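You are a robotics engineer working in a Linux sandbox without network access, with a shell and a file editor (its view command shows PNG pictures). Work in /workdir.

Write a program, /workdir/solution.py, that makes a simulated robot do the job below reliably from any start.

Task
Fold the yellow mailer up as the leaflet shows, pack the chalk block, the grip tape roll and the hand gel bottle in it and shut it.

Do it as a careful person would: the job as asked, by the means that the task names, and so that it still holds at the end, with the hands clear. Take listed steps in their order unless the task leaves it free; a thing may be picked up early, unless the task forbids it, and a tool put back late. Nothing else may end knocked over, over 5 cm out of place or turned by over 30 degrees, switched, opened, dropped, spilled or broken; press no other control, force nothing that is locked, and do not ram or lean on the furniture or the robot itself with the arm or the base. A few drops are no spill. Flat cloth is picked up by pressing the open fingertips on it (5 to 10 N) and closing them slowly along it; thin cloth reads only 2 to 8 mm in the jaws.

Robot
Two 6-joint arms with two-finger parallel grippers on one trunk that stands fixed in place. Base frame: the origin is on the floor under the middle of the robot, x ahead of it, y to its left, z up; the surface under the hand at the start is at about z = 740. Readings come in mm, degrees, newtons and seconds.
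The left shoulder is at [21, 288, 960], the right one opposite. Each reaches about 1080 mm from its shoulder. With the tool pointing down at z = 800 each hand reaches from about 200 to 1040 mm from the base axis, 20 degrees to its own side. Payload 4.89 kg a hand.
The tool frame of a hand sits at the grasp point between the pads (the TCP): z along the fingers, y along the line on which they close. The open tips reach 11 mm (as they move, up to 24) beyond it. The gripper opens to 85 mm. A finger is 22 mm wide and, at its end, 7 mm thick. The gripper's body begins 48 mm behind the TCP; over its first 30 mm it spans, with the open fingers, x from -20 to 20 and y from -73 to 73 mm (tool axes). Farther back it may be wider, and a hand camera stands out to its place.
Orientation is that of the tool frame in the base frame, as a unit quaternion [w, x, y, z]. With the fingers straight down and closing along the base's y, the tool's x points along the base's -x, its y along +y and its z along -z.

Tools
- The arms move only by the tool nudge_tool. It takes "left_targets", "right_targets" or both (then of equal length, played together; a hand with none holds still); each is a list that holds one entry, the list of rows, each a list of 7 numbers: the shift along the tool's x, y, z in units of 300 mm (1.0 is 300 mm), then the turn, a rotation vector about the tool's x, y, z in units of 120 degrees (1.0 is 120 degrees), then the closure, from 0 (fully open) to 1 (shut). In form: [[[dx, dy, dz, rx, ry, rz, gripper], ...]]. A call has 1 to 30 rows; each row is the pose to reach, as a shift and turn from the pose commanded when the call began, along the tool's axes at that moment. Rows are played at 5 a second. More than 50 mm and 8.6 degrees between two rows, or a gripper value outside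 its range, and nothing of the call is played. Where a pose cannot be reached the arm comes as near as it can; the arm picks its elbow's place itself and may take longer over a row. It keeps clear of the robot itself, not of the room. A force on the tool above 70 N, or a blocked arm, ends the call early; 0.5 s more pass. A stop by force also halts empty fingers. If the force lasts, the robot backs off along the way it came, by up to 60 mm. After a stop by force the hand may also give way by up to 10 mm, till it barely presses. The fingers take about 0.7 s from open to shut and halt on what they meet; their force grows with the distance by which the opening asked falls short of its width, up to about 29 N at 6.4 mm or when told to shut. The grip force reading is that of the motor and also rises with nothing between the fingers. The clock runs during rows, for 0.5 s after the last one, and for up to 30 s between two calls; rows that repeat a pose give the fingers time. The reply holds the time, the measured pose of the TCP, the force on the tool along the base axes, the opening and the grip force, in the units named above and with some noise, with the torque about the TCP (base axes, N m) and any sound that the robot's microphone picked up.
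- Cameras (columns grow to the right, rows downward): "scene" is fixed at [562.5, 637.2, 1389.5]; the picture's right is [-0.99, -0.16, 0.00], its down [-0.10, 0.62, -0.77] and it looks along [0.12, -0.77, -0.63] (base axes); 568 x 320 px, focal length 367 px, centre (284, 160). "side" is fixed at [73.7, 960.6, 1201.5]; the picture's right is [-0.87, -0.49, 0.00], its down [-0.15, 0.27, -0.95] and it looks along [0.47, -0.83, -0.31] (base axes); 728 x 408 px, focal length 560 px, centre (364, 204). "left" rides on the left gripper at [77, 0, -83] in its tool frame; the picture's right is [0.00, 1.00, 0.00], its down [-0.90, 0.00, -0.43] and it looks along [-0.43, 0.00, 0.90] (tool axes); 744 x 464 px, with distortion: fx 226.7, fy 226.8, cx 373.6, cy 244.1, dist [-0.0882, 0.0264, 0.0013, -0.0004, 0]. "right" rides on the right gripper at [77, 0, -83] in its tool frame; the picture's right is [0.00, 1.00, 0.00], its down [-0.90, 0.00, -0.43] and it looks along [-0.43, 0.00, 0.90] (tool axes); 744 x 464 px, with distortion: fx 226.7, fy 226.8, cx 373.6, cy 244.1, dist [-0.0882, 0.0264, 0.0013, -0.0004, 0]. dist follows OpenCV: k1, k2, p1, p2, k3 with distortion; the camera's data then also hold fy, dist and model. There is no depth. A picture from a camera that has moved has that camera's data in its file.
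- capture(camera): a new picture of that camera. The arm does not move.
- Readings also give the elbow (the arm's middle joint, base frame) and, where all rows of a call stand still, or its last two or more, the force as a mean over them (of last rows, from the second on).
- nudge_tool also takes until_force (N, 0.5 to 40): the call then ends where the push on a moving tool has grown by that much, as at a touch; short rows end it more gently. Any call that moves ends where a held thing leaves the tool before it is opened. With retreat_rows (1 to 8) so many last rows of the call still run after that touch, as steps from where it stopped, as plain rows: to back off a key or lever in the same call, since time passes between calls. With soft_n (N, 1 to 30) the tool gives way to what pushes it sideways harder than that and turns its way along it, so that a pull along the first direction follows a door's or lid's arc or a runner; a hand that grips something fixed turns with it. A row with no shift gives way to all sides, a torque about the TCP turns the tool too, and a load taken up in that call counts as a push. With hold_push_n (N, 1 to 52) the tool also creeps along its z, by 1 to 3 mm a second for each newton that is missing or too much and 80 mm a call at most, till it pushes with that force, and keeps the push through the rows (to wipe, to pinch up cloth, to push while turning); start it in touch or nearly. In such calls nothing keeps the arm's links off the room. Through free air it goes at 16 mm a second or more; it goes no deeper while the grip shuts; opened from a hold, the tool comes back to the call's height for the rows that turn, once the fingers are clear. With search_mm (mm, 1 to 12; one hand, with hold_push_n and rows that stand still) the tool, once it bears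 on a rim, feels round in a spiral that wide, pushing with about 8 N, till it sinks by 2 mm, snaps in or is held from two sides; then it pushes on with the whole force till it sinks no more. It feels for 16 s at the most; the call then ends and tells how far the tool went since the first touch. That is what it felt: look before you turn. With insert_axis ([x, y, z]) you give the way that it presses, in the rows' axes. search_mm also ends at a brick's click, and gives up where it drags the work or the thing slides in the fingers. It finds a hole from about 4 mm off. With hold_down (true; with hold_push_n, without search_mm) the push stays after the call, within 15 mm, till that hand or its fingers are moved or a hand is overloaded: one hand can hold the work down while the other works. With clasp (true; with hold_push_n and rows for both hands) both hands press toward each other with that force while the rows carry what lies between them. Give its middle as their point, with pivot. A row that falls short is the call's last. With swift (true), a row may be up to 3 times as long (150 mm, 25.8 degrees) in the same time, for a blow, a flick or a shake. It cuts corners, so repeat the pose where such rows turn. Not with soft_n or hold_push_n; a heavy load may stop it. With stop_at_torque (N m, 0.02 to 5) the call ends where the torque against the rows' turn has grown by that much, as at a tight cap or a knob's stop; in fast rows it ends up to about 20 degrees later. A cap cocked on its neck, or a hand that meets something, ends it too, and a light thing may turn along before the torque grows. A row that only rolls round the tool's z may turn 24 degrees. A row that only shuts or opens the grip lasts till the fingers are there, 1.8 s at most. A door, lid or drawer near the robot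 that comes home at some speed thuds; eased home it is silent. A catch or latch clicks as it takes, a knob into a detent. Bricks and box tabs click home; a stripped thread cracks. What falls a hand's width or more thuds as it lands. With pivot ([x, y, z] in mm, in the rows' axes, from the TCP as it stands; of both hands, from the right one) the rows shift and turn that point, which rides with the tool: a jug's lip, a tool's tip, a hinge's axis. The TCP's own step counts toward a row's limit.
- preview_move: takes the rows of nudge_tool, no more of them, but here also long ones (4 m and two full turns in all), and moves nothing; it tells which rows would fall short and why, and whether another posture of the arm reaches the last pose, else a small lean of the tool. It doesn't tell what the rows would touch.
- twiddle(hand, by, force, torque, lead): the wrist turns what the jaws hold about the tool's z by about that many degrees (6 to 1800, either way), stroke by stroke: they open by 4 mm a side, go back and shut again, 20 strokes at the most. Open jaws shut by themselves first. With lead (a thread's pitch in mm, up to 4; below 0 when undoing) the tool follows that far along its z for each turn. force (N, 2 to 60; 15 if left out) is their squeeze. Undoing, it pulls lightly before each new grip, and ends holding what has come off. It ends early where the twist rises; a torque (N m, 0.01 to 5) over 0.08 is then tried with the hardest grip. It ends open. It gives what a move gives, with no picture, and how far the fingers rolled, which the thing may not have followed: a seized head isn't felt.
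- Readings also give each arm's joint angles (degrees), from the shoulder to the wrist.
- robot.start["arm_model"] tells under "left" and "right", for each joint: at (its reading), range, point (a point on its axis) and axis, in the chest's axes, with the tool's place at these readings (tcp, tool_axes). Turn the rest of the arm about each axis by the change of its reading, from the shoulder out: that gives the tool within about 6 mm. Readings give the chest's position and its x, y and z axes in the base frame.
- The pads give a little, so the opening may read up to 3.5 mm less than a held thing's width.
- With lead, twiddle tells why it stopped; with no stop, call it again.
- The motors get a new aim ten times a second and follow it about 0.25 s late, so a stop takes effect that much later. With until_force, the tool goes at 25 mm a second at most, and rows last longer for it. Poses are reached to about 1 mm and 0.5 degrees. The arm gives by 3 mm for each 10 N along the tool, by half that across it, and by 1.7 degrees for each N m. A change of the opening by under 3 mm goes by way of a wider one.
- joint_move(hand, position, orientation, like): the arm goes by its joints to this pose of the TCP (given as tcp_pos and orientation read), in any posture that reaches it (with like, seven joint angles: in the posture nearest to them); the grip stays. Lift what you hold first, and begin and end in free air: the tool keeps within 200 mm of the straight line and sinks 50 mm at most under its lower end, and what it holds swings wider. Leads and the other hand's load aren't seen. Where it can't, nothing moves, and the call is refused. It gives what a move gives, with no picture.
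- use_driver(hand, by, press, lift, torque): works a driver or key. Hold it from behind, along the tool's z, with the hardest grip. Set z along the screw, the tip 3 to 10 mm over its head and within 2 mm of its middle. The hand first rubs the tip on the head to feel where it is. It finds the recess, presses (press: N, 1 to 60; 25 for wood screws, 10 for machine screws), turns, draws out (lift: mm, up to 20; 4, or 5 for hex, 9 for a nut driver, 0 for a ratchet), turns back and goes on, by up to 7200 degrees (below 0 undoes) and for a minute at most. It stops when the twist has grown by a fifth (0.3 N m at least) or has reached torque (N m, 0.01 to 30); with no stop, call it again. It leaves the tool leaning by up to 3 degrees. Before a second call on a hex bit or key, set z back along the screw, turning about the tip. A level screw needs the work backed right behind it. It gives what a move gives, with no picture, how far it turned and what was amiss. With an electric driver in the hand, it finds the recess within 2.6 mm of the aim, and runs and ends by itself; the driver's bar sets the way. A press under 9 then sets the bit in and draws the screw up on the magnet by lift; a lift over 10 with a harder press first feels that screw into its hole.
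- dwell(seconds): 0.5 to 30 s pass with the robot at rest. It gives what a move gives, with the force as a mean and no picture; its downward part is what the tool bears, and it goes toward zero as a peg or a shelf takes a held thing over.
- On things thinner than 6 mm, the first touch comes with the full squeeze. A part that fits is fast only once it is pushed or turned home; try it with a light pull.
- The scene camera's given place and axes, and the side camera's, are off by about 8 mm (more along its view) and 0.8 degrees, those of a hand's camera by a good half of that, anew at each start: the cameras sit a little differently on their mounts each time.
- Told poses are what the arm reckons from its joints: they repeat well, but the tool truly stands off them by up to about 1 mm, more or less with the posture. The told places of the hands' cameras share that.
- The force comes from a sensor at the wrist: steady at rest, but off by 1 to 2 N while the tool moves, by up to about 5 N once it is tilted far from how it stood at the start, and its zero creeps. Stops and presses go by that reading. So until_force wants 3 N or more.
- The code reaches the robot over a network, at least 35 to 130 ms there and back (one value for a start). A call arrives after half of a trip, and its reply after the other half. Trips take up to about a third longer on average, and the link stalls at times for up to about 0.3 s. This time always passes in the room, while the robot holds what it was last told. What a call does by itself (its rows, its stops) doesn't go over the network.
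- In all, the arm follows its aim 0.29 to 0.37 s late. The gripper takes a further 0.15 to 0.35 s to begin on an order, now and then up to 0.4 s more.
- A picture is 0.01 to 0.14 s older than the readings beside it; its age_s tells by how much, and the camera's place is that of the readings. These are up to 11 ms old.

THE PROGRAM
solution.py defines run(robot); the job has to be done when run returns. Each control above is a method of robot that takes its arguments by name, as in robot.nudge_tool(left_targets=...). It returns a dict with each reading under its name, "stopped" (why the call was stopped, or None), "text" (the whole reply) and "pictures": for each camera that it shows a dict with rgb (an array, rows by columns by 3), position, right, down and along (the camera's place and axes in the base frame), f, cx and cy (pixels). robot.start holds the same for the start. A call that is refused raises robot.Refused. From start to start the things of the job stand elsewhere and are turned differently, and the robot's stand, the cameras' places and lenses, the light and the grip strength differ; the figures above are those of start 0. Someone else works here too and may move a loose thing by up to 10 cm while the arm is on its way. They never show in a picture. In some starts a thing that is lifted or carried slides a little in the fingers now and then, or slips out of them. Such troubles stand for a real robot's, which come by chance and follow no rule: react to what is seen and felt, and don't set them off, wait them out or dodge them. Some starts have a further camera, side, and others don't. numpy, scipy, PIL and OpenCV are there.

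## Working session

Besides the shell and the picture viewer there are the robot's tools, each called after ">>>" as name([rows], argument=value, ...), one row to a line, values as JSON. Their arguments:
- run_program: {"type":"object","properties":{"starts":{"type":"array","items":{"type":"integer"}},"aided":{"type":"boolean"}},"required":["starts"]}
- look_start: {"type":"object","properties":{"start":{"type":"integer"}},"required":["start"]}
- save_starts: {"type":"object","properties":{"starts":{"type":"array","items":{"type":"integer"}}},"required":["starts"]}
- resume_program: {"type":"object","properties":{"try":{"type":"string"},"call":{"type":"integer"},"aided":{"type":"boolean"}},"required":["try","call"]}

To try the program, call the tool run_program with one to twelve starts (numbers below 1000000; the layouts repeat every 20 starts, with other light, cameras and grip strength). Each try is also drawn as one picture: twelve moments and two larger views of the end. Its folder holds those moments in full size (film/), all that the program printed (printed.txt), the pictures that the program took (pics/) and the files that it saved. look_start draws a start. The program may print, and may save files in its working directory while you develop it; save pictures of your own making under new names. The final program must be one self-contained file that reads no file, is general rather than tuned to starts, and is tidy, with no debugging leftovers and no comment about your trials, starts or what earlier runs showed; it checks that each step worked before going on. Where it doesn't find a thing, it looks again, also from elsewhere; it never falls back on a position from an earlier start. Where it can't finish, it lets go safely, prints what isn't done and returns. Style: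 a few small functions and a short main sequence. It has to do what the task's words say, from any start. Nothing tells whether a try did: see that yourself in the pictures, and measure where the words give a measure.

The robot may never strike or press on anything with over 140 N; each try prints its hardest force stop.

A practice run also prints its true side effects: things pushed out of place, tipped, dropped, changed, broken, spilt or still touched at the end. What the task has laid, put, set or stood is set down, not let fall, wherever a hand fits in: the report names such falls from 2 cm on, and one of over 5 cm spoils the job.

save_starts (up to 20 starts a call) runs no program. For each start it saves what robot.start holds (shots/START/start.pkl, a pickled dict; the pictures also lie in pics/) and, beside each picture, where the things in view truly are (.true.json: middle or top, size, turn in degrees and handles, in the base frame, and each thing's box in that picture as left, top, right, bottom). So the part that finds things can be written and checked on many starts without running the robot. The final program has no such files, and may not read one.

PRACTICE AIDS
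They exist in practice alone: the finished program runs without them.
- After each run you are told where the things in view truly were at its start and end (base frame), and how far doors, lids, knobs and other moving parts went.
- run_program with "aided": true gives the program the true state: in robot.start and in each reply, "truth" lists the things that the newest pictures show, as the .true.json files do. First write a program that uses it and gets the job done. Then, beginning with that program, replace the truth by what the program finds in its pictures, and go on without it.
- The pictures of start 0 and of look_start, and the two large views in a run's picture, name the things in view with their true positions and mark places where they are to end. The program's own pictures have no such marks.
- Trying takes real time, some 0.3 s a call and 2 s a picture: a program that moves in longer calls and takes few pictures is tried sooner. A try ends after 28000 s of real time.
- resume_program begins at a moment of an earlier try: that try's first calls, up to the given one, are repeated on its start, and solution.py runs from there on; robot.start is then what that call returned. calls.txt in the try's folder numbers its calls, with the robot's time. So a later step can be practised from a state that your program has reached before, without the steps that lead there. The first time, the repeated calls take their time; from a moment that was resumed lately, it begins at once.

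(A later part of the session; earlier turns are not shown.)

```bash
cd /workdir && cat place.py fold.py
```

```text
# ---------------------------------------------------------------- finding and placing the blank
OVERHANG = 20.0             # while folding, the table's edge lies this far in front of the mailer's middle
ASIDE = 214.0               # and its left edge this far beside it
MIDDLE = (0.0, 50.0, 0.0)   # of the flat blank
NOTCH = (121.5, 122.3)      # between a back ear and a wing
SHOULDER = {'left': (60.0, 420.0), 'right': (60.0, -420.0)}


def upright(hand, x, y, z, roll=0.0, gap=85.0, reach=885.0):
    """The fingers down at that point, the wrist leaning toward the shoulder as far as it must to reach it."""
    away = np.array([x, y]) - SHOULDER[hand]
    lean = np.degrees(np.arcsin(np.clip((np.linalg.norm(away) - reach) / 266, 0, 0.7))) * unit(away)
    return np.r_[x, y, TABLE + z, lean[1], -lean[0], roll, gap]


def find_blank(arms, calibrate=False):
    for x in (None, 620, 780, 500):
        if x:
            arms.move({hand: [lifted(arms.pose[hand], 200), upright(hand, x, 80 - 170 * SIDE[hand], 290)] for hand in HANDS}, still=2)
        views = arms.look(*HANDS)
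        rough = search_outline(views, BLANK, (380, 1000), (-250, 450), range(-180, 180, 3))
        place, agreed = fit_outline(views, BLANK, rough, list(arms.camera.values()) * calibrate)
        if len(agreed) > 0.7 * len(BLANK[0]):
            return place
    raise Failed('the flat mailer was not found')


def survey(arms):
    """Calibrates the hand cameras on the flat blank; gives the table's front and left edge."""
    for _ in range(3):
        place, views = find_blank(arms, calibrate=True), []
        x, y, _ = Frame(*place).point(MIDDLE)
        for ahead, aside, z, roll in ((0, 130, 230, 90), (60, 110, 130, 35), (10, 130, 150, -15)):
            arms.move({hand: [upright(hand, x + ahead, y - SIDE[hand] * aside, z, SIDE[hand] * roll)] for hand in HANDS}, still=2)
            views += arms.look(*HANDS)
        for view in views[:2]:
            balance(view, Frame(*place))
        place, agreed = fit_outline(views, BLANK, place, list(arms.camera.values()))
        print('calibrated', place.round(1), len(agreed), {h: c['mount'].round(1) for h, c in arms.camera.items()})
        if len(agreed) > 0.45 * len(views) * len(BLANK[0]):
            return table_edges(views[:2], place)
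    raise Failed('the cameras do not agree on the flat mailer')


def distance(points, name, place):
    """How far points on the table are from an item."""
    local = np.abs(Frame(*place).local(points)[..., :2])
    length, width, _ = LOOKS[name]['size']
    if length == width:
        return np.linalg.norm(local, axis=-1) - width / 2
    return np.linalg.norm(np.maximum(local - [length / 2, width / 2], 0), axis=-1)


def places_along(route, step):
    places = [route[0]]
    for goal in route[1:]:
        change = goal - places[-1]
        n = int(np.ceil((np.hypot(*change[:2]) + 3 * abs(change[2])) / step))
        places += list(np.linspace(places[-1], goal, n + 1)[1:])
    return np.array(places)


def swept(route):
    return np.array([Frame(*place).point(BLANK[0, ::2]) for place in places_along(route, 25)])


def plan_slide(place, goal, items, edges):
    """The shortest way for the blank to the goal that keeps it off the items and the fingers on the table."""
    def cost(route):
        points = swept(route)
        notches = np.array([Frame(*p).point([(s * NOTCH[0], NOTCH[1], 0) for s in (-1, 1)]) for p in places_along(route, 25)])
        margins = [distance(points, name, at).min(1) - 25 for name, at in items.items()]
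        margins += [edges[1] + 45 - points[..., 1].max(1), edges[0] + 440 - points[..., 0].max(1),
                    edges[1] - 25 - notches[..., 1].max(1), notches[..., 0].min(1) - edges[0] - 25]
        return 25 * len(points) + 0.1 * np.sum(np.maximum(-np.array(margins), 0) ** 3)

    def through(x, y, part):
        yaw = place[2] + part * (goal[2] - place[2])
        return np.r_[([x, y, 0] - turn(z=yaw) @ MIDDLE)[:2], yaw]

    place = np.r_[place[:2], goal[2] + wrap(place[2] - goal[2])]
    routes = [[place, goal]] + [[place, through(edges[0] + x, edges[1] - y, a), through(edges[0] + x, edges[1] - y, b), goal]
                                for x in range(80, 290, 30) for y in range(170, 270, 20) for a, b in ((0, 0), (0, 1), (0.3, 0.7), (1, 1))]
    return min(routes, key=cost)


def slide(arms, route):
    """Cages the blank with a fingertip in each notch and slides it along the route, as far as the wrists can turn; gives the place reached."""
    places = places_along(route, 6.5)
    if abs(places[-1, 2] - places[0, 2]) > 100:
        places = places[np.abs(places[:, 2] - places[-1, 2]) > 85]
    middle = places[[0, -1], 2].mean()
    flip, spin = (1 if sind(middle) < 0 else -1), wrap(middle + 90, 180) - middle

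    def finger(hand, place, spread, z):
        x, y, _ = Frame(*place).point([flip * SIDE[hand] * (NOTCH[0] + spread), NOTCH[1] + spread / 4, 0])
        pose = upright(hand, x, y, z, place[2] + spin, 0)
        frame = axes(pose)
        corner = sum(size * np.tanh(frame[2, k] * 10) * frame[:, k] for k, size in ((0, 11), (1, 7)))
        return resting(shifted(pose, corner[0], corner[1]))

    def both(keys, **options):
        arms.move({hand: [finger(hand, *key) for key in keys] for hand in HANDS}, **options)

    first, last = places[0], places[-1]
    both([(first, 14, 80), (first, 14, 25), (first, 14, 10), (first, 14, 5)], still=2)
    seen, agreed = fit_outline(arms.look(*HANDS), BLANK, first)
    print('at the notches', (seen - first).round(1), len(agreed))
    if len(agreed) < 50 or np.abs(seen - first).max() > 6:
        both([(first, 14, 60)])
        return first
    both([(first, 14, -0.5)] * 2 + [(first, 7, -0.5)] + [(place, 0, -0.5) for place in places], mm=45, still=1)
    both([(last, 4, -0.5), (last, 6, 8), (last, 8, 60)], mm=30)
    return last


def folding_place(edges):
    """At the table's edge, where fingers can get under the blank, and no farther left than the right wrist can pass the left shoulder."""
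    x = edges[0] + OVERHANG
    return np.array([x, min(edges[1] - ASIDE, 343 - np.sqrt(max(0.0, 222 ** 2 - (x - 305) ** 2))), -90])


def place_blank(arms, items, edges):
    goal = folding_place(edges)
    for _ in range(7):
        place = find_blank(arms)
        seen(place, [])
        if (np.abs(place - goal) < [5, 9, 2.5]).all():
            return Frame(*place)
        route = plan_slide(place, goal, items, edges)
        print('route', np.round(route), {name: distance(swept(route), name, at).min().round() for name, at in items.items()})
        x, y, _ = Frame(*slide(arms, route)).point(MIDDLE)
        arms.move({hand: [upright(hand, x, y - 150 * SIDE[hand], 170, gap=0)] for hand in HANDS}, still=2)
    raise Failed('the flat mailer could not be slid to the edge of the table')


def find_item(arms, name, edges, views=()):
    """Looks for an item in these views and then from more places over the table."""
    x, y = (edges[0] - 20, edges[0] + 520), (edges[1] - 760, edges[1])
    place = spot_item(views, name, x, y)
    for ahead, aside, roll in ((250, 520, 0), (330, 600, 40), (150, 450, -30), (330, 400, 0), (200, 380, 30)):
        if place is None:
            arms.move({'right': [lifted(arms.pose['right'], 240), upright('right', edges[0] + ahead, edges[1] - aside, 240, roll)]}, still=2)
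            views[:] = arms.look('right')
            place = spot_item(views, name, x, y)
    if place is None:
        raise Failed(f'the {name} was not found')
    return place


# ---------------------------------------------------------------- folding the walls and ears
CARD = 2.8          # thickness
WALL_Y = 59.0       # front and back crease
SIDE_X = 98.3       # side creases
EAR_X = 94.8        # ear creases
HEIGHT = 55.0       # walls, crease to crease


def beside(box, hand):
    """A pose clear of the mailer, from which the hand's camera sees its side."""
    return box.pose(hand, 165, -15, 125, out=20)


def relocate(arms, box, shape, *hands):
    """Finds the mailer anew by the parts of its outline that lie on the table; the given hands go beside it for that."""
    for rise in (0, 70):
        arms.move({hand: [shifted(beside(box, hand), z=rise)] for hand in hands}, still=2)
        views = arms.look(*HANDS)
        place, agreed = fit_outline(views, shape, box.place)
        if len(agreed) < 48:
            place, agreed = fit_outline(views, shape, search_near(views, shape, box.place))
        seen(place, agreed)
        if len(agreed) >= 48:
            return Frame(*place), views
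    raise Failed('the mailer is not where it was left')


def card_at(view, box, x, y, z=CARD):
    """Whether the view shows card at that point of the mailer's frame."""
    return yellow(*view.colours(box.point(grid((x - 3, x + 4), (y - 3, y + 4), z - TABLE, 2)))).mean() > 0.5


def push_square(arms, box, edge):
    """Pushes the blank back to its place at the table's edge, by the front edges of its side panels."""
    goal = Frame(edge + OVERHANG, box.place[1], -90)
    keys = (box, -85, 60), (box, -85, -8), (goal, -74, -8), (goal, -68.4, -8), (goal, -68.4, -8), (goal, -82, -8), (goal, -82, 60)
    arms.move({hand: [frame.pose(hand, 187, y, z, back=15) for frame, y, z in keys] for hand in HANDS}, mm=15)
    return goal


def hold_down(arms, box, hand, x, y, over=85.0, depth=13.0, **lean):
    """Presses the card on the table with the closed fingers."""
    spot = resting(box.pose(hand, x, y, CARD, **{'out': 30, **lean}))
    arms.move({hand: [shifted(spot, z=over), shifted(spot, z=12)]}, still=3)
    before = arms.force(hand)
    arms.move({hand: [shifted(spot, z=-depth)]}, mm=5, still=3)
    push = arms.force(hand) - before
    if push[2] < 0.8 * depth or arms.measured(hand)[2] > spot[2] + 3:
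        raise Failed('the holding hand is not on the flat card')
    arms.move({hand: [shifted(arms.pose[hand], *(0.45 * push[:2]))]}, still=2)
    note('held', hand)


def hold_inside(arms, box, hand):
    """Holds the bottom down with the hand turned so that it fits between the folded ears."""
    hold_down(arms, box, hand, 30, -5, depth=7, out=25, back=-8, roll=90)


def let_go(arms, hand, height=100.0):
    here = arms.pose[hand]
    arms.move({hand: [shifted(here, z=7), shifted(here, z=14), lifted(here, height)]})


def behind(box, hand, contact, normal, reach, **lean):
    """The closed fingers behind a panel: they touch its edge at `contact`, `reach` mm from their ends."""
    pose = box.pose(hand, *contact, **lean)
    frame = axes(pose)
    normal = box.axes @ (np.array(normal) * [SIDE[hand], 1, 1])
    across = unit(normal - (normal @ frame[:, 2]) * frame[:, 2])
    thickness = 11 * abs(across @ frame[:, 0]) + 12 * abs(across @ frame[:, 1])
    return shifted(pose, *(reach * frame[:, 2] - thickness * across))


def against(box, hand, contact, normal, **lean):
    """The closed fingers with their end on a panel at `contact`, on the side to which `normal` points."""
    pose = box.pose(hand, *contact, **lean)
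    normal = box.axes @ (np.array(normal) * [SIDE[hand], 1, 1])
    x, y, z = axes(pose).T @ normal
    return shifted(pose, *(normal * (CARD / 2 + 11 * abs(x) + max(7 * abs(y), 12.7 * abs(y) + 4 * z))))


def fold_back_wall(arms, box, edge):
    """Rocks the blank over the table's edge, gets a finger under the lid and bends the back wall far over with it."""
    def rocker(tilt):
        lever = 88 - (box.place[0] - edge)
        return resting(box.pose('right', 45, lever * (1 - cosd(tilt)) - 99, CARD - lever * sind(tilt), out=30))

    def under(angle, x=83.0):
        contact = (x, WALL_Y + 191 * cosd(angle), 191 * sind(angle))
        return behind(box, 'left', contact, (0, -sind(angle), cosd(angle)), 27, out=52, back=19, roll=-70)

    def on_back(angle, r):
        part = np.interp(r, [46, 180], [0, 1])
        contact = (60 * part, WALL_Y + r * cosd(angle), CARD / 2 + r * sind(angle))
        return against(box, 'left', contact, (0, sind(angle), -cosd(angle)), out=25 + 25 * part, back=15, roll=-70)

    def swing(start, end, step):
        arms.move({'left': [under(a) for a in np.arange(start, end, step)] + [under(end)]}, still=2)

    arms.move({'right': [shifted(rocker(0), z=70), shifted(rocker(0), z=10)], 'left': [shifted(under(20, 125), z=50), under(20, 120)]})
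    arms.move({'right': [rocker(0), rocker(7), rocker(14)]}, mm=5)
    arms.move({'left': [under(16.5, 105), under(16.5), under(19)]}, mm=15)
    note('under', 'right', 'left')
    arms.move({'right': [shifted(rocker(14), z=15), shifted(rocker(0), z=25)]})
    hold_down(arms, box, 'right', 40, 15, over=25, back=-10)
    swing(19, 85, 1.3)
    note('85', 'right', 'left')
    swing(80, 38, -7)
    let_go(arms, 'right', 35)
    hold_down(arms, box, 'right', 145, 2, over=25)
    swing(40, 75, 5)
    swing(75, 130, 1.3)
    down = [on_back(130, r) for r in (180, 140, 90, 65)]
    arms.move({'left': down}, mm=15)
    arms.move({'left': [on_back(a, -42 / cosd(a)) for a in range(132, 160, 3)]}, still=3)
    note('back 154', 'right', 'left')
    missing = 20 - arms.force('left')[2]
    arms.move({'left': [shifted(arms.pose['left'], z=-np.clip(0.8 * missing, 0, 7))]}, mm=2, still=3)
    note('back more', 'right', 'left')
    arms.wait(12)
    arms.move({'left': [on_back(140, 55)] + down[::-1]}, mm=20)
    swing(125, 80, -7)
    arms.move({'left': [under(66, 130), box.pose('left', 190, 60, 220, out=35)]})
    let_go(arms, 'right')
    note('back done')


def fold_front_wall(arms, box):
    def pushing(angle, r=44.0):
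        return box.pose('right', 55, -WALL_Y - r * cosd(angle) - 5, r * sind(angle) - 5, back=-35, roll=90)

    hold_down(arms, box, 'left', 45, 16, back=-12)
    arms.move({'right': [box.pose('right', 55, -140, 60, back=-35, roll=90), box.pose('right', 55, -132, -22, back=-35, roll=90)]})
    arms.move({'right': [pushing(-20)] + [pushing(a) for a in (*range(-5, 130, 12), *range(132, 154, 3))]}, mm=15, still=2)
    note('front 150', 'right', 'left')
    arms.wait(13)
    arms.move({'right': [pushing(a) for a in range(140, 49, -15)] + [box.pose('right', 110, -110, 90, back=-25, roll=40)]})
    note('front released', 'right', 'left')


def ear_pose(box, hand, end, angle, wall=87.0, r=40.0):
    """The finger behind an ear of the front (end = -1) or the back wall (end = 1)."""
    up, inward = np.array([0, end * cosd(wall), sind(wall)]), np.array([0, -end * sind(wall), cosd(wall)])
    along = np.array([1.0, 0, 0])
    contact = [EAR_X, end * WALL_Y, CARD / 2] + 13 * up + r * (cosd(angle) * along + sind(angle) * inward)
    if end > 0:
        lean = dict(out=np.interp(angle, [45, 90, 150], [42, 28, 12]), back=np.interp(angle, [45, 120], [0, -12]))
    else:
        lean = dict(out=np.interp(angle, [0, 60, 150], [10, 18, 12]), back=np.interp(angle, [-20, 20], [5, 0]))
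    pose = against(box, hand, contact, sind(angle) * along - cosd(angle) * inward, **lean)
    return shifted(pose, z=max(0.0, resting(box.pose(hand, 0, 0, CARD + 4, **lean))[2] - pose[2]))


def fold_ears(arms, box, hand):
    away, ends = box.axes @ [SIDE[hand] * 35, 0, 75], (-1, 1)
    for _ in range(2):
        for end in ends:
            there = [ear_pose(box, hand, end, angle) for angle in np.linspace(-34, 150, 16)]
            back = [ear_pose(box, hand, end, angle) for angle in range(135, 59, -15)]
            arms.move({hand: [shifted(there[0], *away), *there]}, still=12)
            note('ear', hand)
            arms.move({hand: [*back, shifted(back[-1], *away)]})
        arms.move({hand: [box.pose(hand, 175, 40, 125, out=20)]}, still=2)
        view, = arms.look(hand)
        ends = [end for end in ends if card_at(view, box, SIDE[hand] * 132, end * 66, 32)]
        print('ears', ends)
        if not ends:
            return
    raise Failed(f'the {hand} ears did not stay folded in')
```

```bash
cd /workdir && cat sides.py pack.py
```

```text
# ---------------------------------------------------------------- rolling the side walls
def square_walls(arms, box, hand):
    """Nudges the front and the back wall upright, so that the ears lie low enough for the side walls."""
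    def at(x, y, z):
        return box.pose(hand, x, y, z, out=25)

    arms.move({hand: [at(190, 60, 130), at(190, 108, 125), at(118, 108, 120), at(118, 90, 120), at(118, 80, 120), at(118, 72, 120)]}, mm=25, still=2)
    note('back nudged', hand)
    arms.move({hand: [at(118, 85, 120), at(118, 100, 120), at(190, 100, 125), at(170, -90, 100), at(60, -90, 85), at(60, -90, 46)]}, mm=30)
    arms.move({hand: [at(60, -70, 46)]}, mm=5, still=2)
    note('front nudged', hand)
    arms.move({hand: [at(60, -80, 46), at(60, -90, 50), at(60, -90, 90)]})


def side_under(box, hand, angle, r=88.0):
    contact = (SIDE_X + r * cosd(angle), -55.5, r * sind(angle))
    return behind(box, hand, contact, (-sind(angle), 0, cosd(angle)), np.interp(angle, [20, 70], [30, 24]),
                  back=np.interp(angle, [30, 90], [-34, -27]), out=np.interp(angle, [25, 90], [-5, 10]))


def side_over(box, hand, angle, d=42.0):
    """The finger on the inner wall, which is turned by `angle` from pointing straight up."""
    top = np.array([SIDE_X - 6.7 * sind(angle / 2), 0, CARD / 2 + HEIGHT + 6.7 * cosd(angle / 2)])
    contact = top + d * np.array([-sind(angle), 0, cosd(angle)]) + [0, np.interp(angle, [0, 50], [-35, -5]), 0]
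    return against(box, hand, contact, (cosd(angle), 0, sind(angle)), out=np.interp(angle, [0, 40, 80], [18, 10, 0]),
                   back=np.interp(angle, [0, 50], [-22, 0]))


def astride(box, hand, inner_x, inner_z, out, gap):
    """The jaws across the side wall, given by the end of the inner pad."""
    return box.pose(hand, inner_x + gap / 2 * cosd(out), -5, inner_z - gap / 2 * sind(out), out=out, gap=gap)


def roll_side(arms, box, hand):
    """Raises a side wall from under its overhanging corner and rolls the inner wall over."""
    start = side_under(box, hand, -4)
    arms.move({hand: [shifted(start, *(box.axes @ [0, -22, 110])), shifted(start, *(box.axes @ [0, -22, 0]))]})
    arms.move({hand: [side_under(box, hand, a) for a in range(-4, 89, 4)]}, mm=12, still=1)
    note('side up', hand)
    arms.move({hand: [side_over(box, hand, a) for a in range(0, 86, 5)]}, mm=8, still=1)
    note('side over', hand)


def pinch_side(arms, box, hand):
    """Turns the inner wall down with one finger while the other backs the outer wall, and draws the tabs into their slots."""
    def jaws(keys, rows):
        return {hand: [astride(box, hand, *key) for key in keys for _ in range(rows)]}

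    arms.move(jaws([(51, 65, 0, 20), (51, 64, 0, 40), (51, 63, 0, 60), (55, 57, 6, 56), (58, 49, 4, 46), (61, 39, 2, 41)], 3), mm=6)
    note('astride', hand)
    let_go(arms, OTHER[hand])
    arms.move(jaws([(66, 29, 0, 36), (71, 20, 0, 31)], 3))
    for z in (10, 8, 7, 7):
        arms.move(jaws([(76, z + 3, 0, 26), (81, z, 0, 20), (85, z, 0, 16), (88, z, 0, 12), (91.5, z, 0, 6.5)], 3), still=2)
        note('pinched', hand)
        if not 12 < arms.reply[hand + '_grip_width'] < 30:
            break
    if not 7.5 < arms.reply[hand + '_grip_width'] < 12:
        raise Failed(f'the {hand} inner wall did not come upright')
    arms.move(jaws([(91.5, z - 10, 0, 6.5)], 1), mm=2, still=3)
    note('slid', hand)
    arms.move(jaws([(80, 10, 0, 26), (62, 14, 0, 46)], 3))
    arms.move(jaws([(62, 72, 0, 46)], 1), mm=25)


def lock_side(arms, box, hand):
    """Brings the tabs of a rolled side wall home and presses on its top."""
    arms.heard = ''
    pinch_side(arms, box, hand)
    arms.move({hand: [box.pose(hand, 95, 10, 72)] * 4 + [box.pose(hand, 95, 10, 62)]})
    arms.move({hand: [box.pose(hand, 95, 10, 49)]}, mm=2, still=3)
    note('pressed', hand)
    arms.move({hand: [box.pose(hand, 95, 10, 60), box.pose(hand, 95, -5, 75)]}, mm=6, still=2)
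    if 'click' not in arms.heard:
        raise Failed(f'the tabs of the {hand} wall did not click home')


def drag_box(arms, box, goal, hand):
    """Draws the box to `goal` by the hand's side wall and lets go of it."""
    def jaws(frame, z, gap):
        return frame.pose(hand, 95, -5, z, gap=gap)

    arms.move({hand: [jaws(box, 75, 30)] * 3 + [jaws(box, 30, 30)] + [jaws(box, 30, 0)] * 5}, mm=25)
    if not 5 < arms.reply[hand + '_grip_width'] < 14:
        raise Failed('the side wall is not between the fingers')
    arms.move({hand: [jaws(box, 31.5, 0), jaws(goal, 31.5, 0), jaws(goal, 30, 0)]}, mm=15, still=1)
    note('dragged', hand)
    arms.move({hand: [jaws(goal, 30, 30)] * 5 + [jaws(goal, 120, 30)]})
    return goal


def left_side_place(edges):
    """Where the left arm has room for its elbow while it works from in front of the table."""
    x, y = SHOULDER['left']
    room = np.sqrt(max(0.0, 320 ** 2 - (edges[0] + OVERHANG - 185 - x) ** 2))
    return Frame(edges[0] + OVERHANG, min(edges[1] - ASIDE, y - 186 - room), -90)


def fold_box(arms, box, edges):
    """Steps 2 to 5 of the leaflet."""
    edge, left_panel = edges[0], PANELS[:, PANELS[0, :, 0] < 0]
    fold_back_wall(arms, box, edge)
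    box, views = relocate(arms, box, PANELS, *HANDS)
    if card_at(views[1], box, 120, 190):
        raise Failed('the back wall did not stay up')
    if box.place[0] < edge + OVERHANG - 3:
        box, _ = relocate(arms, push_square(arms, box, edge), PANELS, *HANDS)
    fold_front_wall(arms, box)
    box, views = relocate(arms, box, PANELS, 'right')
    if card_at(views[1], box, 130, -95):
        raise Failed('the front wall did not stay up')
    fold_ears(arms, box, 'right')
    for hand in ('right', 'left'):
        let_go(arms, OTHER[hand])
        box, _ = relocate(arms, box, PANELS, *HANDS)
        hold_inside(arms, box, hand)
        box, _ = relocate(arms, box, PANELS, OTHER[hand])
        if hand == 'right':
            fold_ears(arms, box, 'left')
    square_walls(arms, box, 'right')
    box, _ = relocate(arms, box, PANELS, 'right')
    roll_side(arms, box, 'right')
    lock_side(arms, box, 'right')
    box, _ = relocate(arms, box, left_panel, 'left')
    box = drag_box(arms, box, left_side_place(edges), 'right')
    hold_inside(arms, box, 'right')
    box, _ = relocate(arms, box, left_panel, 'left')
    roll_side(arms, box, 'left')
    lock_side(arms, box, 'left')
    arms.move({'right': [beside(box, 'right')]})
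    return box


# ---------------------------------------------------------------- packing
GATE = 255.0        # this far beside the box's middle, the hand passes the upright lid and its wings
GRIP_HEIGHT = 4.0   # of the finger ends on an item
# turn of the jaws in the box, X and Y at which the item is set down, X to which it is then pushed
PACKING = {'hand gel bottle': (0, -28, 7, -57), 'chalk block': (0, 14, 7, -9), 'grip tape roll': (90, 49, -3, 49)}


def room(box, place):
    """How far a place on the table is from the open box and its wings."""
    return np.linalg.norm(np.maximum(np.abs(box.local([*place[:2], TABLE])[:2] - [0, 12]) - [132, 74], 0))


def is_inside(box, place):
    return (np.abs(box.local([*place[:2], TABLE])[:2]) < [90, WALL_Y]).all()


def is_packed(box, name, place):
    (_, _, y, x), (length, width, _) = PACKING[name], LOOKS[name]['size']
    straight = length == width or abs(wrap(place[2] - box.yaw - 90, 180)) < 8
    return straight and (np.abs(box.local([*place[:2], TABLE])[:2] - [x, y]) < [7, 11]).all()


def packing_place(box, edges, items):
    """A place on the table for the open box, in easy reach of both hands and with room round the items outside it."""
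    def cost(goal):
        way = np.vstack([Frame(*p).point(grid((-100, 101), (-62, 63), -TABLE, 25)) for p in places_along([box.place, goal], 20)])
        margins = [(room(Frame(*goal), at) - 120, distance(way, name, at).min() - 20) for name, at in items.items()]
        return abs(goal[1] - 20) + abs(goal[0] - 560) / 2 + np.sum(np.minimum(margins, 0) ** 2)

    return Frame(*min((np.array([x, y, -90]) for x in np.arange(max(edges[0] + 80, 540), edges[0] + 240, 20)
                       for y in np.arange(-20, edges[1] - 190, 20)), key=cost))


def find_box(arms, box, *hands):
    """Finds the folded box by the foot of its walls; the given hands go beside it for that."""
    for _ in range(3):
        arms.move({hand: [lifted(arms.pose[hand], 130), box.pose(hand, 200, -70, 130, out=20)] for hand in hands}, still=2)
        views = arms.look(*HANDS)
        place, agreed = fit_outline(views, FOOT, box.place)
        seen(place, agreed)
        if len(agreed) > 0.6 * len(FOOT[0]):
            return Frame(*place)
        box = Frame(*search_near(views, FOOT, box.place))
    raise Failed('the box is not where it was left')


def round_lid(box, start, end):
    """Waypoints from one pose of the right hand to another, beside the upright lid unless they are close together."""
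    corners = [shifted(pose, *(box.axes @ [max(0.0, GATE - box.local(pose[:3])[0]), 0, 0])) for pose in (start, end)]
    return [start, end] if np.linalg.norm(start[:2] - end[:2]) < 80 else [start, *corners, end]


def grasp_pose(box, name, place, z, play):
    """The right hand across the item with that much play, its camera toward its shoulder."""
    away = place[:2] - SHOULDER['right']
    length, width, _ = LOOKS[name]['size']
    roll = box.yaw + 90 + PACKING[name][0] if is_inside(box, place) else np.degrees(np.arctan2(away[1], away[0]))
    if length != width:
        roll += wrap(place[2] - roll, 180)
    return resting(upright('right', *place[:2], z, roll, width + play, reach=900))


def holds(arms, name):
    return abs(arms.reply['right_grip_width'] - LOOKS[name]['size'][1] + 1) < 3.5


def grip(arms, box, name, place):
    """Goes down round the item, shuts the fingers and lifts it a little; tells whether it is held."""
    floor, play = (CARD, 9) if is_inside(box, place) else (0, 14)
    arms.touch('right', [grasp_pose(box, name, place, z, play) for z in (48, floor + GRIP_HEIGHT)], 10)
    low = arms.pose['right']
    if low[2] > TABLE + floor + LOOKS[name]['size'][2] - 8:
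        return False
    tight = opened(low, low[6] - play - 7)
    arms.move({'right': [tight] * 5 + [shifted(tight, z=6)]}, still=1)
    note('gripped', 'right')
    if holds(arms, name):
        return True
    arms.move({'right': [low]}, still=4)
    return False


def put_in(arms, box, name):
    """Carries the held item round the lid, sets it down in the box and pushes it to its place."""
    def inside(x, z, gap, pitch=0.0):
        return box.pose('right', x, y - np.interp(z, [40, 80], [0, 9]), z, out=-pitch * sind(spin), back=pitch * cosd(spin), roll=spin, gap=gap)

    (spin, x, y, goal), width, held = PACKING[name], LOOKS[name]['size'][1], lifted(arms.pose['right'], 85)
    pitch = held[3:5] @ [-sind(held[5]), cosd(held[5])]
    if not is_inside(box, held):
        arms.move({'right': round_lid(box, held, inside(GATE, 85, held[6], pitch))})
        box, held = find_box(arms, box, 'left'), arms.pose['right']
    arms.move({'right': [held, inside(x, 85, held[6], pitch)]}, still=1)
    note('over', 'right')
    if holds(arms, name):
        arms.move({'right': [inside(x, 36, held[6], pitch)]}, mm=25)
        arms.touch('right', [inside(x, GRIP_HEIGHT - 1, held[6], pitch)], 4)
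        note('down', 'right')
    if holds(arms, name):
        free = opened(arms.pose['right'], width + 6)
        arms.move({'right': [free] * 5 + [lifted(free, 75)]}, mm=20)
        if goal != x:
            start, end = x + width / 2 + 21, goal + width / 2 + 12.5
            arms.move({'right': [inside(start, 70, 0)] * 4 + [inside(start, 40, 0)]}, mm=20)
            if not arms.touch('right', [inside(start, 8, 0)], 6):
                arms.move({'right': [inside(end, 8, 0), inside(end, 8, 0), inside(end + 6, 10, 0)]}, mm=6)
    arms.move({'right': [lifted(arms.pose['right'], 100), box.pose('right', 0, 3, 100, gap=85)]}, still=4)
    return box


def pack(arms, box, items, edges):
    """Packs the items in turn; whatever is not seen in its place afterwards is found and gripped anew."""
    for _ in range(16):
        loose = {name: place for name, place in items.items() if not is_packed(box, name, place)}
        if not loose:
            return box
        name, place = next(iter(loose.items()))
        if room(box, place) < 70 and not is_inside(box, place):
            goal = packing_place(box, edges, {name: at for name, at in loose.items() if not is_inside(box, at)})
            before, box = box, find_box(arms, drag_box(arms, box, goal, 'left'), 'left')
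            items = {name: at + (box.place - before.place) * is_inside(before, at) for name, at in items.items()}
        over = grasp_pose(box, name, place, 62, 22)
        arms.move({'right': round_lid(box, lifted(arms.pose['right'], 110), lifted(over, 110)) + [over]}, still=2)
        items[name] = find_item(arms, name, edges, arms.look('right'))
        print('item', name, place.round(1), items[name].round(1), G_item(name))
        if np.abs(grasp_pose(box, name, items[name], 62, 22) - arms.pose['right']).max() < 8 and grip(arms, box, name, items[name]):
            box = put_in(arms, box, name)
            views = arms.look('right')
            for other in [other for other in items if other == name or is_inside(box, items[other])]:
                items[other] = find_item(arms, other, edges, views)
                print('lies', other, box.local([*items[other][:2], TABLE]).round(1), items[other].round(1), G_item(other))
        keep(items=items)
    raise Failed('the things do not all lie in their places in the box')
```

```bash
cd /workdir && cat lid.py main.py dbg.py e14.py mk.sh res.sh
```

```text
# ---------------------------------------------------------------- shutting the lid
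HINGE = np.array([0.0, 65.3, 56.4])     # of the lid, on the back wall
LID = 114.5                             # crease to crease
OPEN = -6.0                             # the open lid's tilt toward the front


def along(tilt):
    return np.array([0.0, -sind(tilt), cosd(tilt)])


def outward(tilt):
    return np.array([0.0, cosd(tilt), sind(tilt)])


def grip_wall(arms, box, hand):
    def jaws(z, gap):
        return box.pose(hand, 95, -16, z, back=-36, gap=gap)

    arms.move({hand: [jaws(130, 34), jaws(60, 34), jaws(42, 34)]}, mm=30, still=1)
    arms.move({hand: [jaws(42, 0)]}, still=5)
    note('wall gripped', hand)
    if not 5 < arms.reply[hand + '_grip_width'] < 14:
        raise Failed('the side wall is not between the fingers')


def release_wall(arms, box, hand):
    loose = opened(arms.pose[hand], 30)
    arms.move({hand: [loose] * 4 + [shifted(loose, *(70 * box.axes @ along(36))), box.pose(hand, 200, -100, 130, back=-20, gap=30)]})


def fold_wing(arms, box, hand, far=150):
    def wing(angle):
        side = np.array([1.0, 0, 0])
        contact = HINGE + [86.5, 0, 0] + 52 * along(OPEN) + 35 * (cosd(angle) * side - sind(angle) * outward(OPEN))
        contact[1] -= np.interp(angle, [0, 20, 60, 110], [0, 14, 12, 0])
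        return against(box, hand, contact, sind(angle) * side + cosd(angle) * outward(OPEN),
                       out=np.interp(angle, [45, 90, 150], [45, 35, 25]), back=np.interp(angle, [45, 140], [0, -25]))

    away = box.axes @ [SIDE[hand] * 60, 0, 20]
    for _ in range(2):
        arms.move({hand: [box.pose(hand, 200, 0, 130, out=30), shifted(wing(-18), *away), wing(-18)]})
        arms.move({hand: [*map(wing, range(-10, far + 1, 10))]}, mm=10, still=16)
        note('wing', hand)
        arms.move({hand: [*map(wing, range(far - 15, 44, -15)), shifted(wing(45), *away), box.pose(hand, 180, -20, 140)]}, still=2)
        note('wing released', hand)
        if not card_at(*arms.look(hand), box, SIDE[hand] * 108, 68, 90):
            return
    raise Failed(f'the {hand} wing did not stay folded in')


def bend_tuck(arms, box, hand):
    """Breaks the tuck's crease by gripping the flap and turning it forward."""
    crease = np.array([45.0, 66.0, HINGE[2] + LID])

    def gripping(angle, d, gap):
        return box.pose(hand, *(crease + d * along(angle)), back=-angle, roll=90, gap=gap)

    arms.move({hand: [box.pose(hand, 180, 50, 250, roll=70, gap=70), gripping(0, 80, 70), gripping(0, 14, 70)]}, mm=30, still=1)
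    arms.move({hand: [gripping(0, 14, 0)]}, still=6)
    note('tuck gripped', hand)
    if not 1 < arms.reply[hand + '_grip_width'] < 6:
        raise Failed('the tuck flap is not between the fingers')
    arms.move({hand: [gripping(a, 14, 0) for a in range(0, 77, 4)]}, still=8)
    note('tuck bent', hand)
    arms.move({hand: [gripping(a, 14, 0) for a in range(70, 39, -6)] + [gripping(40, 14, 24)] * 4 + [gripping(40, 65, 24)]})
    note('tuck released', hand)


def press_wall(arms, box, hand):
    """Holds the box down by the top of a side wall, clear of the lid."""
    spot = box.pose(hand, 103, 0, 56, out=25, roll=90)
    arms.move({hand: [shifted(spot, z=60), shifted(spot, z=10)]}, still=3)
    before = arms.force(hand)
    arms.move({hand: [shifted(spot, z=-10)]}, mm=4, still=3)
    push = arms.force(hand) - before
    if push[2] < 10:
        raise Failed('the holding hand is not on the side wall')
    arms.move({hand: [shifted(arms.pose[hand], *(0.45 * push[:2]))]}, still=2)
    note('wall pressed', hand)


def shut_lid(arms, box, hand, gap=44.0):
    def crease(tilt):
        return HINGE + [-25, np.interp(tilt, [20, 45], [-3, 0]), 0] + LID * along(tilt)

    def on_tuck(tilt, angle, lean):
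        """The front finger's end on the tuck, which is turned by `angle` from the lid."""
        normal = outward(tilt + angle)
        sunk = min(ahead * -outward(lean) @ normal + up * along(lean) @ normal for ahead, up in ((-4, 0), (3, 0), (8.7, 4)))
        end = crease(tilt) + 35 * along(tilt + angle) + (CARD / 2 - sunk) * normal
        return box.pose(hand, *(end + (4 + gap / 2) * outward(lean)), back=-lean, roll=90, gap=gap)

    def on_lid(tilt, lean):
        """The rear finger's end on the lid."""
        end = crease(tilt) - 30 * along(tilt) + CARD / 2 * outward(tilt)
        return box.pose(hand, *(end - gap / 2 * outward(lean)), back=-lean, roll=90, gap=gap)

    start = on_tuck(-14, 40, -8)
    arms.move({hand: [shifted(start, z=45)] * 3 + [start]}, mm=20)
    for k in ((-3, 40, -8), (6, 43, -8), (12, 50, -8), (16, 62, -8), (19, 76, -8), (21, 90, -10), (23, 100, -11), (35, 100, 1), (50, 100, 16), (60, 100, 26), (69, 100, 35)):
        arms.move({hand: [on_tuck(*k)]}, mm=4, still=1)
        note(str(k), hand)
        if np.linalg.norm(arms.force(hand)) > 20:
            raise Failed('the lid jams')
    for k in ((70, 33), (75, 18), (80, 6), (85, -4), (90, -8), (93, -8)):
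        arms.move({hand: [on_lid(*k)]}, mm=3, still=2)
        note(str(k), hand)
    arms.wait(10)
    arms.move({hand: [on_lid(86, -8), on_lid(78, -8), on_lid(60, -8)]}, mm=6)
    note('shut', hand)


def sticks_out(view, box):
    """Whether the view shows card round the outline of the shut box."""
    def cover(x, y, z):
        corners = cv2.convexHull(np.rint(view.project(box.point(block((-x, x), (-y, y + 4), (0, z))))).astype(np.int32))
        return cv2.fillConvexPoly(np.zeros(view.picture['rgb'].shape[:2], np.uint8), corners, 1).astype(bool)

    around = view.picture['rgb'][cover(120, 85, 80) & ~cover(103, 67, 63)] / view.camera['table']
    print('sticks out', yellow(*around.T).mean().round(4), len(around))
    return yellow(*around.T).mean() > 0.01


def shut_box(arms, box):
    """Steps 6 and 7 of the leaflet."""
    grip_wall(arms, box, 'left')
    fold_wing(arms, box, 'right')
    release_wall(arms, box, 'left')
    grip_wall(arms, box, 'right')
    fold_wing(arms, box, 'left')
    bend_tuck(arms, box, 'left')
    release_wall(arms, box, 'right')
    place, agreed = fit_outline(arms.look('right'), FOOT, box.place)
    seen(place, agreed)
    box = Frame(*place)
    press_wall(arms, box, 'right')
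    shut_lid(arms, box, 'left')
    let_go(arms, 'right')
    box = find_box(arms, box, *HANDS)
    if any([sticks_out(view, box) for view in arms.look(*HANDS)]):
        raise Failed('the lid is not shut with its wings and tuck inside')


# ---------------------------------------------------------------- the job
def withdraw(arms):
    """Sets down or lets go of whatever the hands hold and takes them clear."""
    for hand in HANDS:
        width = arms.reply[hand + '_grip_width']
        if width > arms.pose[hand][6] + 2:
            if width > 30:
                arms.touch(hand, [shifted(arms.pose[hand], z=TABLE + 3 - arms.pose[hand][2])], 4)
            arms.move({hand: [opened(arms.pose[hand], min(width + 12, 85))]}, still=4)
    for hand in HANDS:
        let_go(arms, hand, 240)


def run(robot):
    arms, undone = begin(robot), ['folded', 'packed', 'shut']
    try:
        edges, views = survey(arms), []
        items = {name: find_item(arms, name, edges, views) for name in PACKING}
        keep(edges=edges, items=items)
        box = fold_box(arms, place_blank(arms, items, edges), edges)
        undone.remove('folded')
        box = find_box(arms, drag_box(arms, box, packing_place(box, edges, items), 'left'), *HANDS)
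        box = pack(arms, box, items, edges)
        undone.remove('packed')
        shut_box(arms, find_box(arms, box, *HANDS))
        print('The mailer is folded, packed and shut.')
        note('end')
    except (Failed, robot.Refused) as reason:
        print(f'Not done: the mailer is not {", not ".join(undone)}; {reason}.')
        note('failed', 'left', 'right'); snap('left', 'right', 'scene')
        with contextlib.suppress(Failed, robot.Refused):
            withdraw(arms)
import builtins, pickle
np.set_printoptions(suppress=True)
_log = open('log.txt', 'w')
def print(*a, **k):
    builtins.print(*a, **k, file=_log, flush=True)
G = {}; _all = open('texts.txt', 'w')
def truth(r):
    t = r.get('truth')
    if isinstance(t, dict): t = t.get('things', t)
    return {x['name'].replace('yellow mailer ', ''): x for x in (t or [])}
def true_place(r):
    m = truth(r)['yellow mailer']; return (m['centre'][0], m['centre'][1], m['yaw'])
def angles(r):
    ab = lambda k: ''.join(w[0] for w in k.split()[:-1]) + k.split()[-1][:4]
    return ' '.join('%s=%d' % (ab(k), round(v['now'])) for k, v in sorted(truth(r).items()) if 'now' in v and abs(v['now']) > 0.6)
def note(tag, *hands):
    a = G['arms']; r = a.reply; box = G.get('box') or Frame(0, 0, 0); m = truth(r).get('yellow mailer', {})
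    s = '#%d %s t%.0f' % (G['n'][0], tag, r['t'])
    for h in hands:
        s += ' | %s %s d%s F%s g%.0f' % (h[0], box.local(a.measured(h)[:3]).round().astype(int), ((a.measured(h) - a.pose[h])[:3] @ box.axes).round(1), (a.force(h) @ box.axes).round(1), r[h + '_grip_width'])
    print(s, '|', angles(r), m.get('centre'), m.get('yaw'))
class Counting:
    def __init__(s, robot, n): s._r = robot; s.start = robot.start; s.Refused = robot.Refused; G['n'] = [n]
    def __getattr__(s, k):
        f = getattr(s._r, k)
        def call(**kw):
            G['n'][0] += 1; r = f(**kw)
            if 'arms' in G:
                G.setdefault('state', {})[G['n'][0]] = ({h: p.tolist() for h, p in G['arms'].pose.items()}, {h: {k: v.tolist() for k, v in c.items()} for h, c in G['arms'].camera.items()}, dict(KEPT)); pickle.dump(G['state'], open('state.pkl', 'wb'))
            _all.write('#%d %s %s\n' % (G['n'][0], k, r['text'][:3000])); _all.flush()
            for l in r['text'].split('\n'):
                if any(w in l.lower() for w in ('sound', 'click', 'thud', 'hear', 'out of reach', 'stopped')): print('   #%d: %s' % (G['n'][0], l[:200]))
            return r
        return call
def begin(robot):
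    n, (poses, cams, kept) = globals().get('RESUME', (0, ({}, {}, {}))); KEPT.update(kept)
    G['arms'] = Arms(Counting(robot, n)); G['arms'].pose.update({h: np.array(p) for h, p in poses.items()}); G['arms'].camera.update({h: {k: np.array(v) for k, v in c.items()} for h, c in cams.items()}); return G['arms']
def snap(*cams):
    for c in cams:
        try: G['arms'].robot.capture(camera=c)
        except Exception as e: pass
def where():
    G['box'] = Frame(*true_place(G['arms'].reply)); return G['box']
KEPT = {}
def keep(**k):
    KEPT.update({a: ({n: np.array(v).tolist() for n, v in b.items()} if isinstance(b, dict) else np.array(b).tolist()) for a, b in k.items()})
def kept():
    return Frame(*KEPT['box']), KEPT['edges'], {n: np.array(v) for n, v in KEPT['items'].items()}
def seen(place, agreed):
    G['box'] = Frame(*place); keep(box=place); m = truth(G['arms'].reply).get('yellow mailer')
    print('#%d seen' % G['n'][0], place.round(1), len(agreed), m and (place - [*m['centre'][:2], m['yaw']]).round(1))
def G_item(name):
    t = truth(G['arms'].reply).get(name); return t and (t['centre'], t['yaw'])
def run(robot):
    arms = begin(robot); T = truth(robot.start)
    def views(x, y):
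        for dx, z, roll in ((0, 70, 0), (-40, 200, 0), (60, 200, 60)):
            arms.move({'right': [lifted(arms.pose['right'], 110), upright('right', x + dx, y, z, roll)]}, still=2); arms.look('right')
        arms.robot.capture(camera='scene')
        print({n: (t['centre'], t['yaw']) for n, t in truth(arms.robot.dwell(seconds=0.5)).items() if n in LOOKS})
    for name, times, h in (('chalk block', 2, 25), ('grip tape roll', 1, 26)):
        x, y, _ = T[name]['centre']; yaw = T[name]['yaw']; L, W, H = LOOKS[name]['size']
        roll = wrap(yaw + 90, 180) if L != W else 0
        for k in range(times):
            def at(lean, zc, gap):
                ax = np.array([-sind(roll), cosd(roll)]) * lean
                p = np.r_[x, y, TABLE + zc, ax, roll, gap]
                return shifted(p, *(3 * axes(p)[:, 2]))
            z0, z1 = (H / 2, W / 2) if k == 0 else (W / 2, H / 2)
            arms.move({'right': [lifted(arms.pose['right'], 150), at(-42, 130, 85), at(-42, z0, 85)]}, still=2)
            arms.move({'right': [at(-42, z0, L - 8)]}, still=6)
            arms.move({'right': [at(-42, 60, L - 8), at(42, 60, L - 8), at(42, z1 + 3, L - 8)]}, still=2)
            arms.move({'right': [at(42, z1 + 3, 85)] * 6 + [at(42, 130, 85)]})
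            views(x, y)
#!/bin/bash
cat "$@" > /workdir/solution.py
#!/bin/bash
# res.sh TRY CALL exp.py : build solution.py for a resume
cd /workdir
python3 -c "
import pickle,glob
s=pickle.load(open(glob.glob('runs/$1*/state.pkl')[0],'rb')); print('RESUME =',($2,s[$2]))" > tmp/resume.py
./mk.sh $(cat parts.txt) dbg.py tmp/resume.py $3
```

```bash
cd /workdir && cat runs/043_start4/log.txt; cat runs/043_start10/log.txt; ls runs/043_start4/pics runs/043_start10/pics; ./sheet 'runs/043_start4/pics/*right.png' 3 600
```

```text
{'chalk block': ([648.0, -217.0, 765.0], -114.0), 'grip tape roll': ([811.0, -24.0, 752.0], -62.0), 'hand gel bottle': ([804.0, -195.0, 751.0], 62.0)}
{}
   #27: right hand out of reach, approached as far as the arm can: row 11 (row 11: joint 3 at its end (1 is at the shoulder); short by 2.0 mm and 5.0 degrees)
{'chalk block': ([685.0, -62.0, 765.0], -162.0), 'grip tape roll': ([811.0, -66.0, 752.0], -85.0), 'hand gel bottle': ([560.0, -152.0, 751.0], -52.0)}
{}
   #27: right hand out of reach, approached as far as the arm can: row 12 (row 12: joint 3 at its end (1 is at the shoulder); short by 4.0 mm and 7.0 degrees)
runs/043_start10/pics:
000_left.json
000_left.png
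000_right.json
000_right.png
000_scene.json
000_scene.png
000_side.json
000_side.png
008_right.json
008_right.png
011_right.json
011_right.png
013_right.json
013_right.png
014_scene.json
014_scene.png
024_right.json
024_right.png
026_right.json
026_right.png
029_right.json
029_right.png
030_scene.json
030_scene.png

runs/043_start4/pics:
000_left.json
000_left.png
000_right.json
000_right.png
000_scene.json
000_scene.png
000_side.json
000_side.png
008_right.json
008_right.png
010_right.json
010_right.png
013_right.json
013_right.png
014_scene.json
014_scene.png
024_right.json
024_right.png
026_right.json
026_right.png
029_right.json
029_right.png
030_scene.json
030_scene.png
```

View /workdir/tmp/sheet.png

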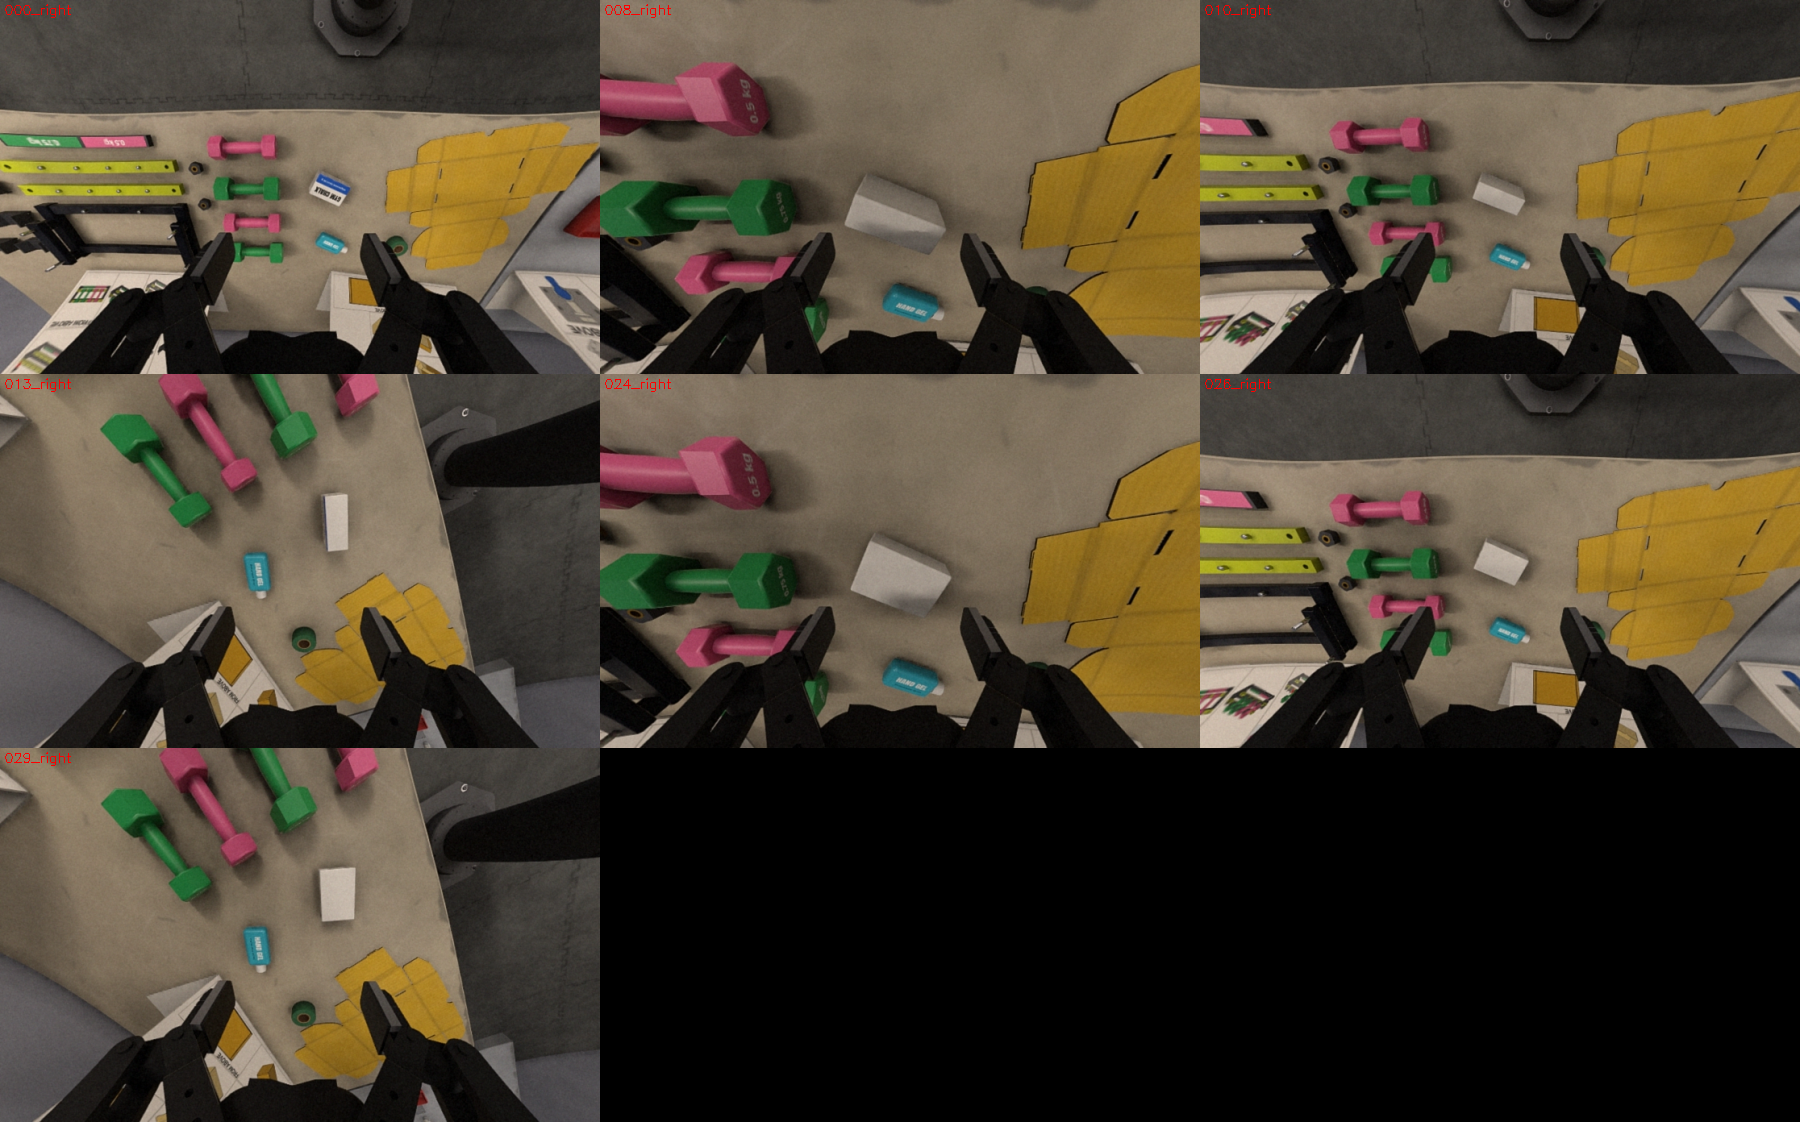

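```bash
cd /workdir && ./mk.sh $(cat parts.txt) dbg.py main.py && python3 -c "import solution" && ls runs | tr '\n' ' '
```

```text
002_start0 003_start16 004_start16 005_start16 006_start8 007_start16 008_start8 009_start18 010_start18 011_start18 012_start18 013_start18 014_start18 015_start18 016_start18 017_start18 018_start18 019_start18 020_start18 021_start18 022_start18 023_start18 024_start18 025_start18 026_start18 027_start18 028_start18 029_start18 030_start18 031_start18 032_start18 033_start18 034_start0 034_start10 034_start12 034_start3 035_start0 035_start10 035_start12 035_start3 035_start7 035_start8 036_start0 036_start10 036_start17 036_start18 036_start5 036_start8 037_start0 037_start10 037_start12 037_start14 037_start17 037_start18 037_start5 037_start8 038_start14 039_start21 039_start22 039_start23 039_start24 039_start26 039_start27 039_start29 039_start31 039_start33 039_start35 039_start36 039_start39 040_start10 040_start12 040_start14 040_start22 040_start26 040_start27 040_start33 040_start5 041_start10 041_start22 041_start33 041_start41 041_start43 041_start44 041_start46 041_start5 042_start10 042_start22 042_start33 042_start5 043_start10 043_start4 
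```

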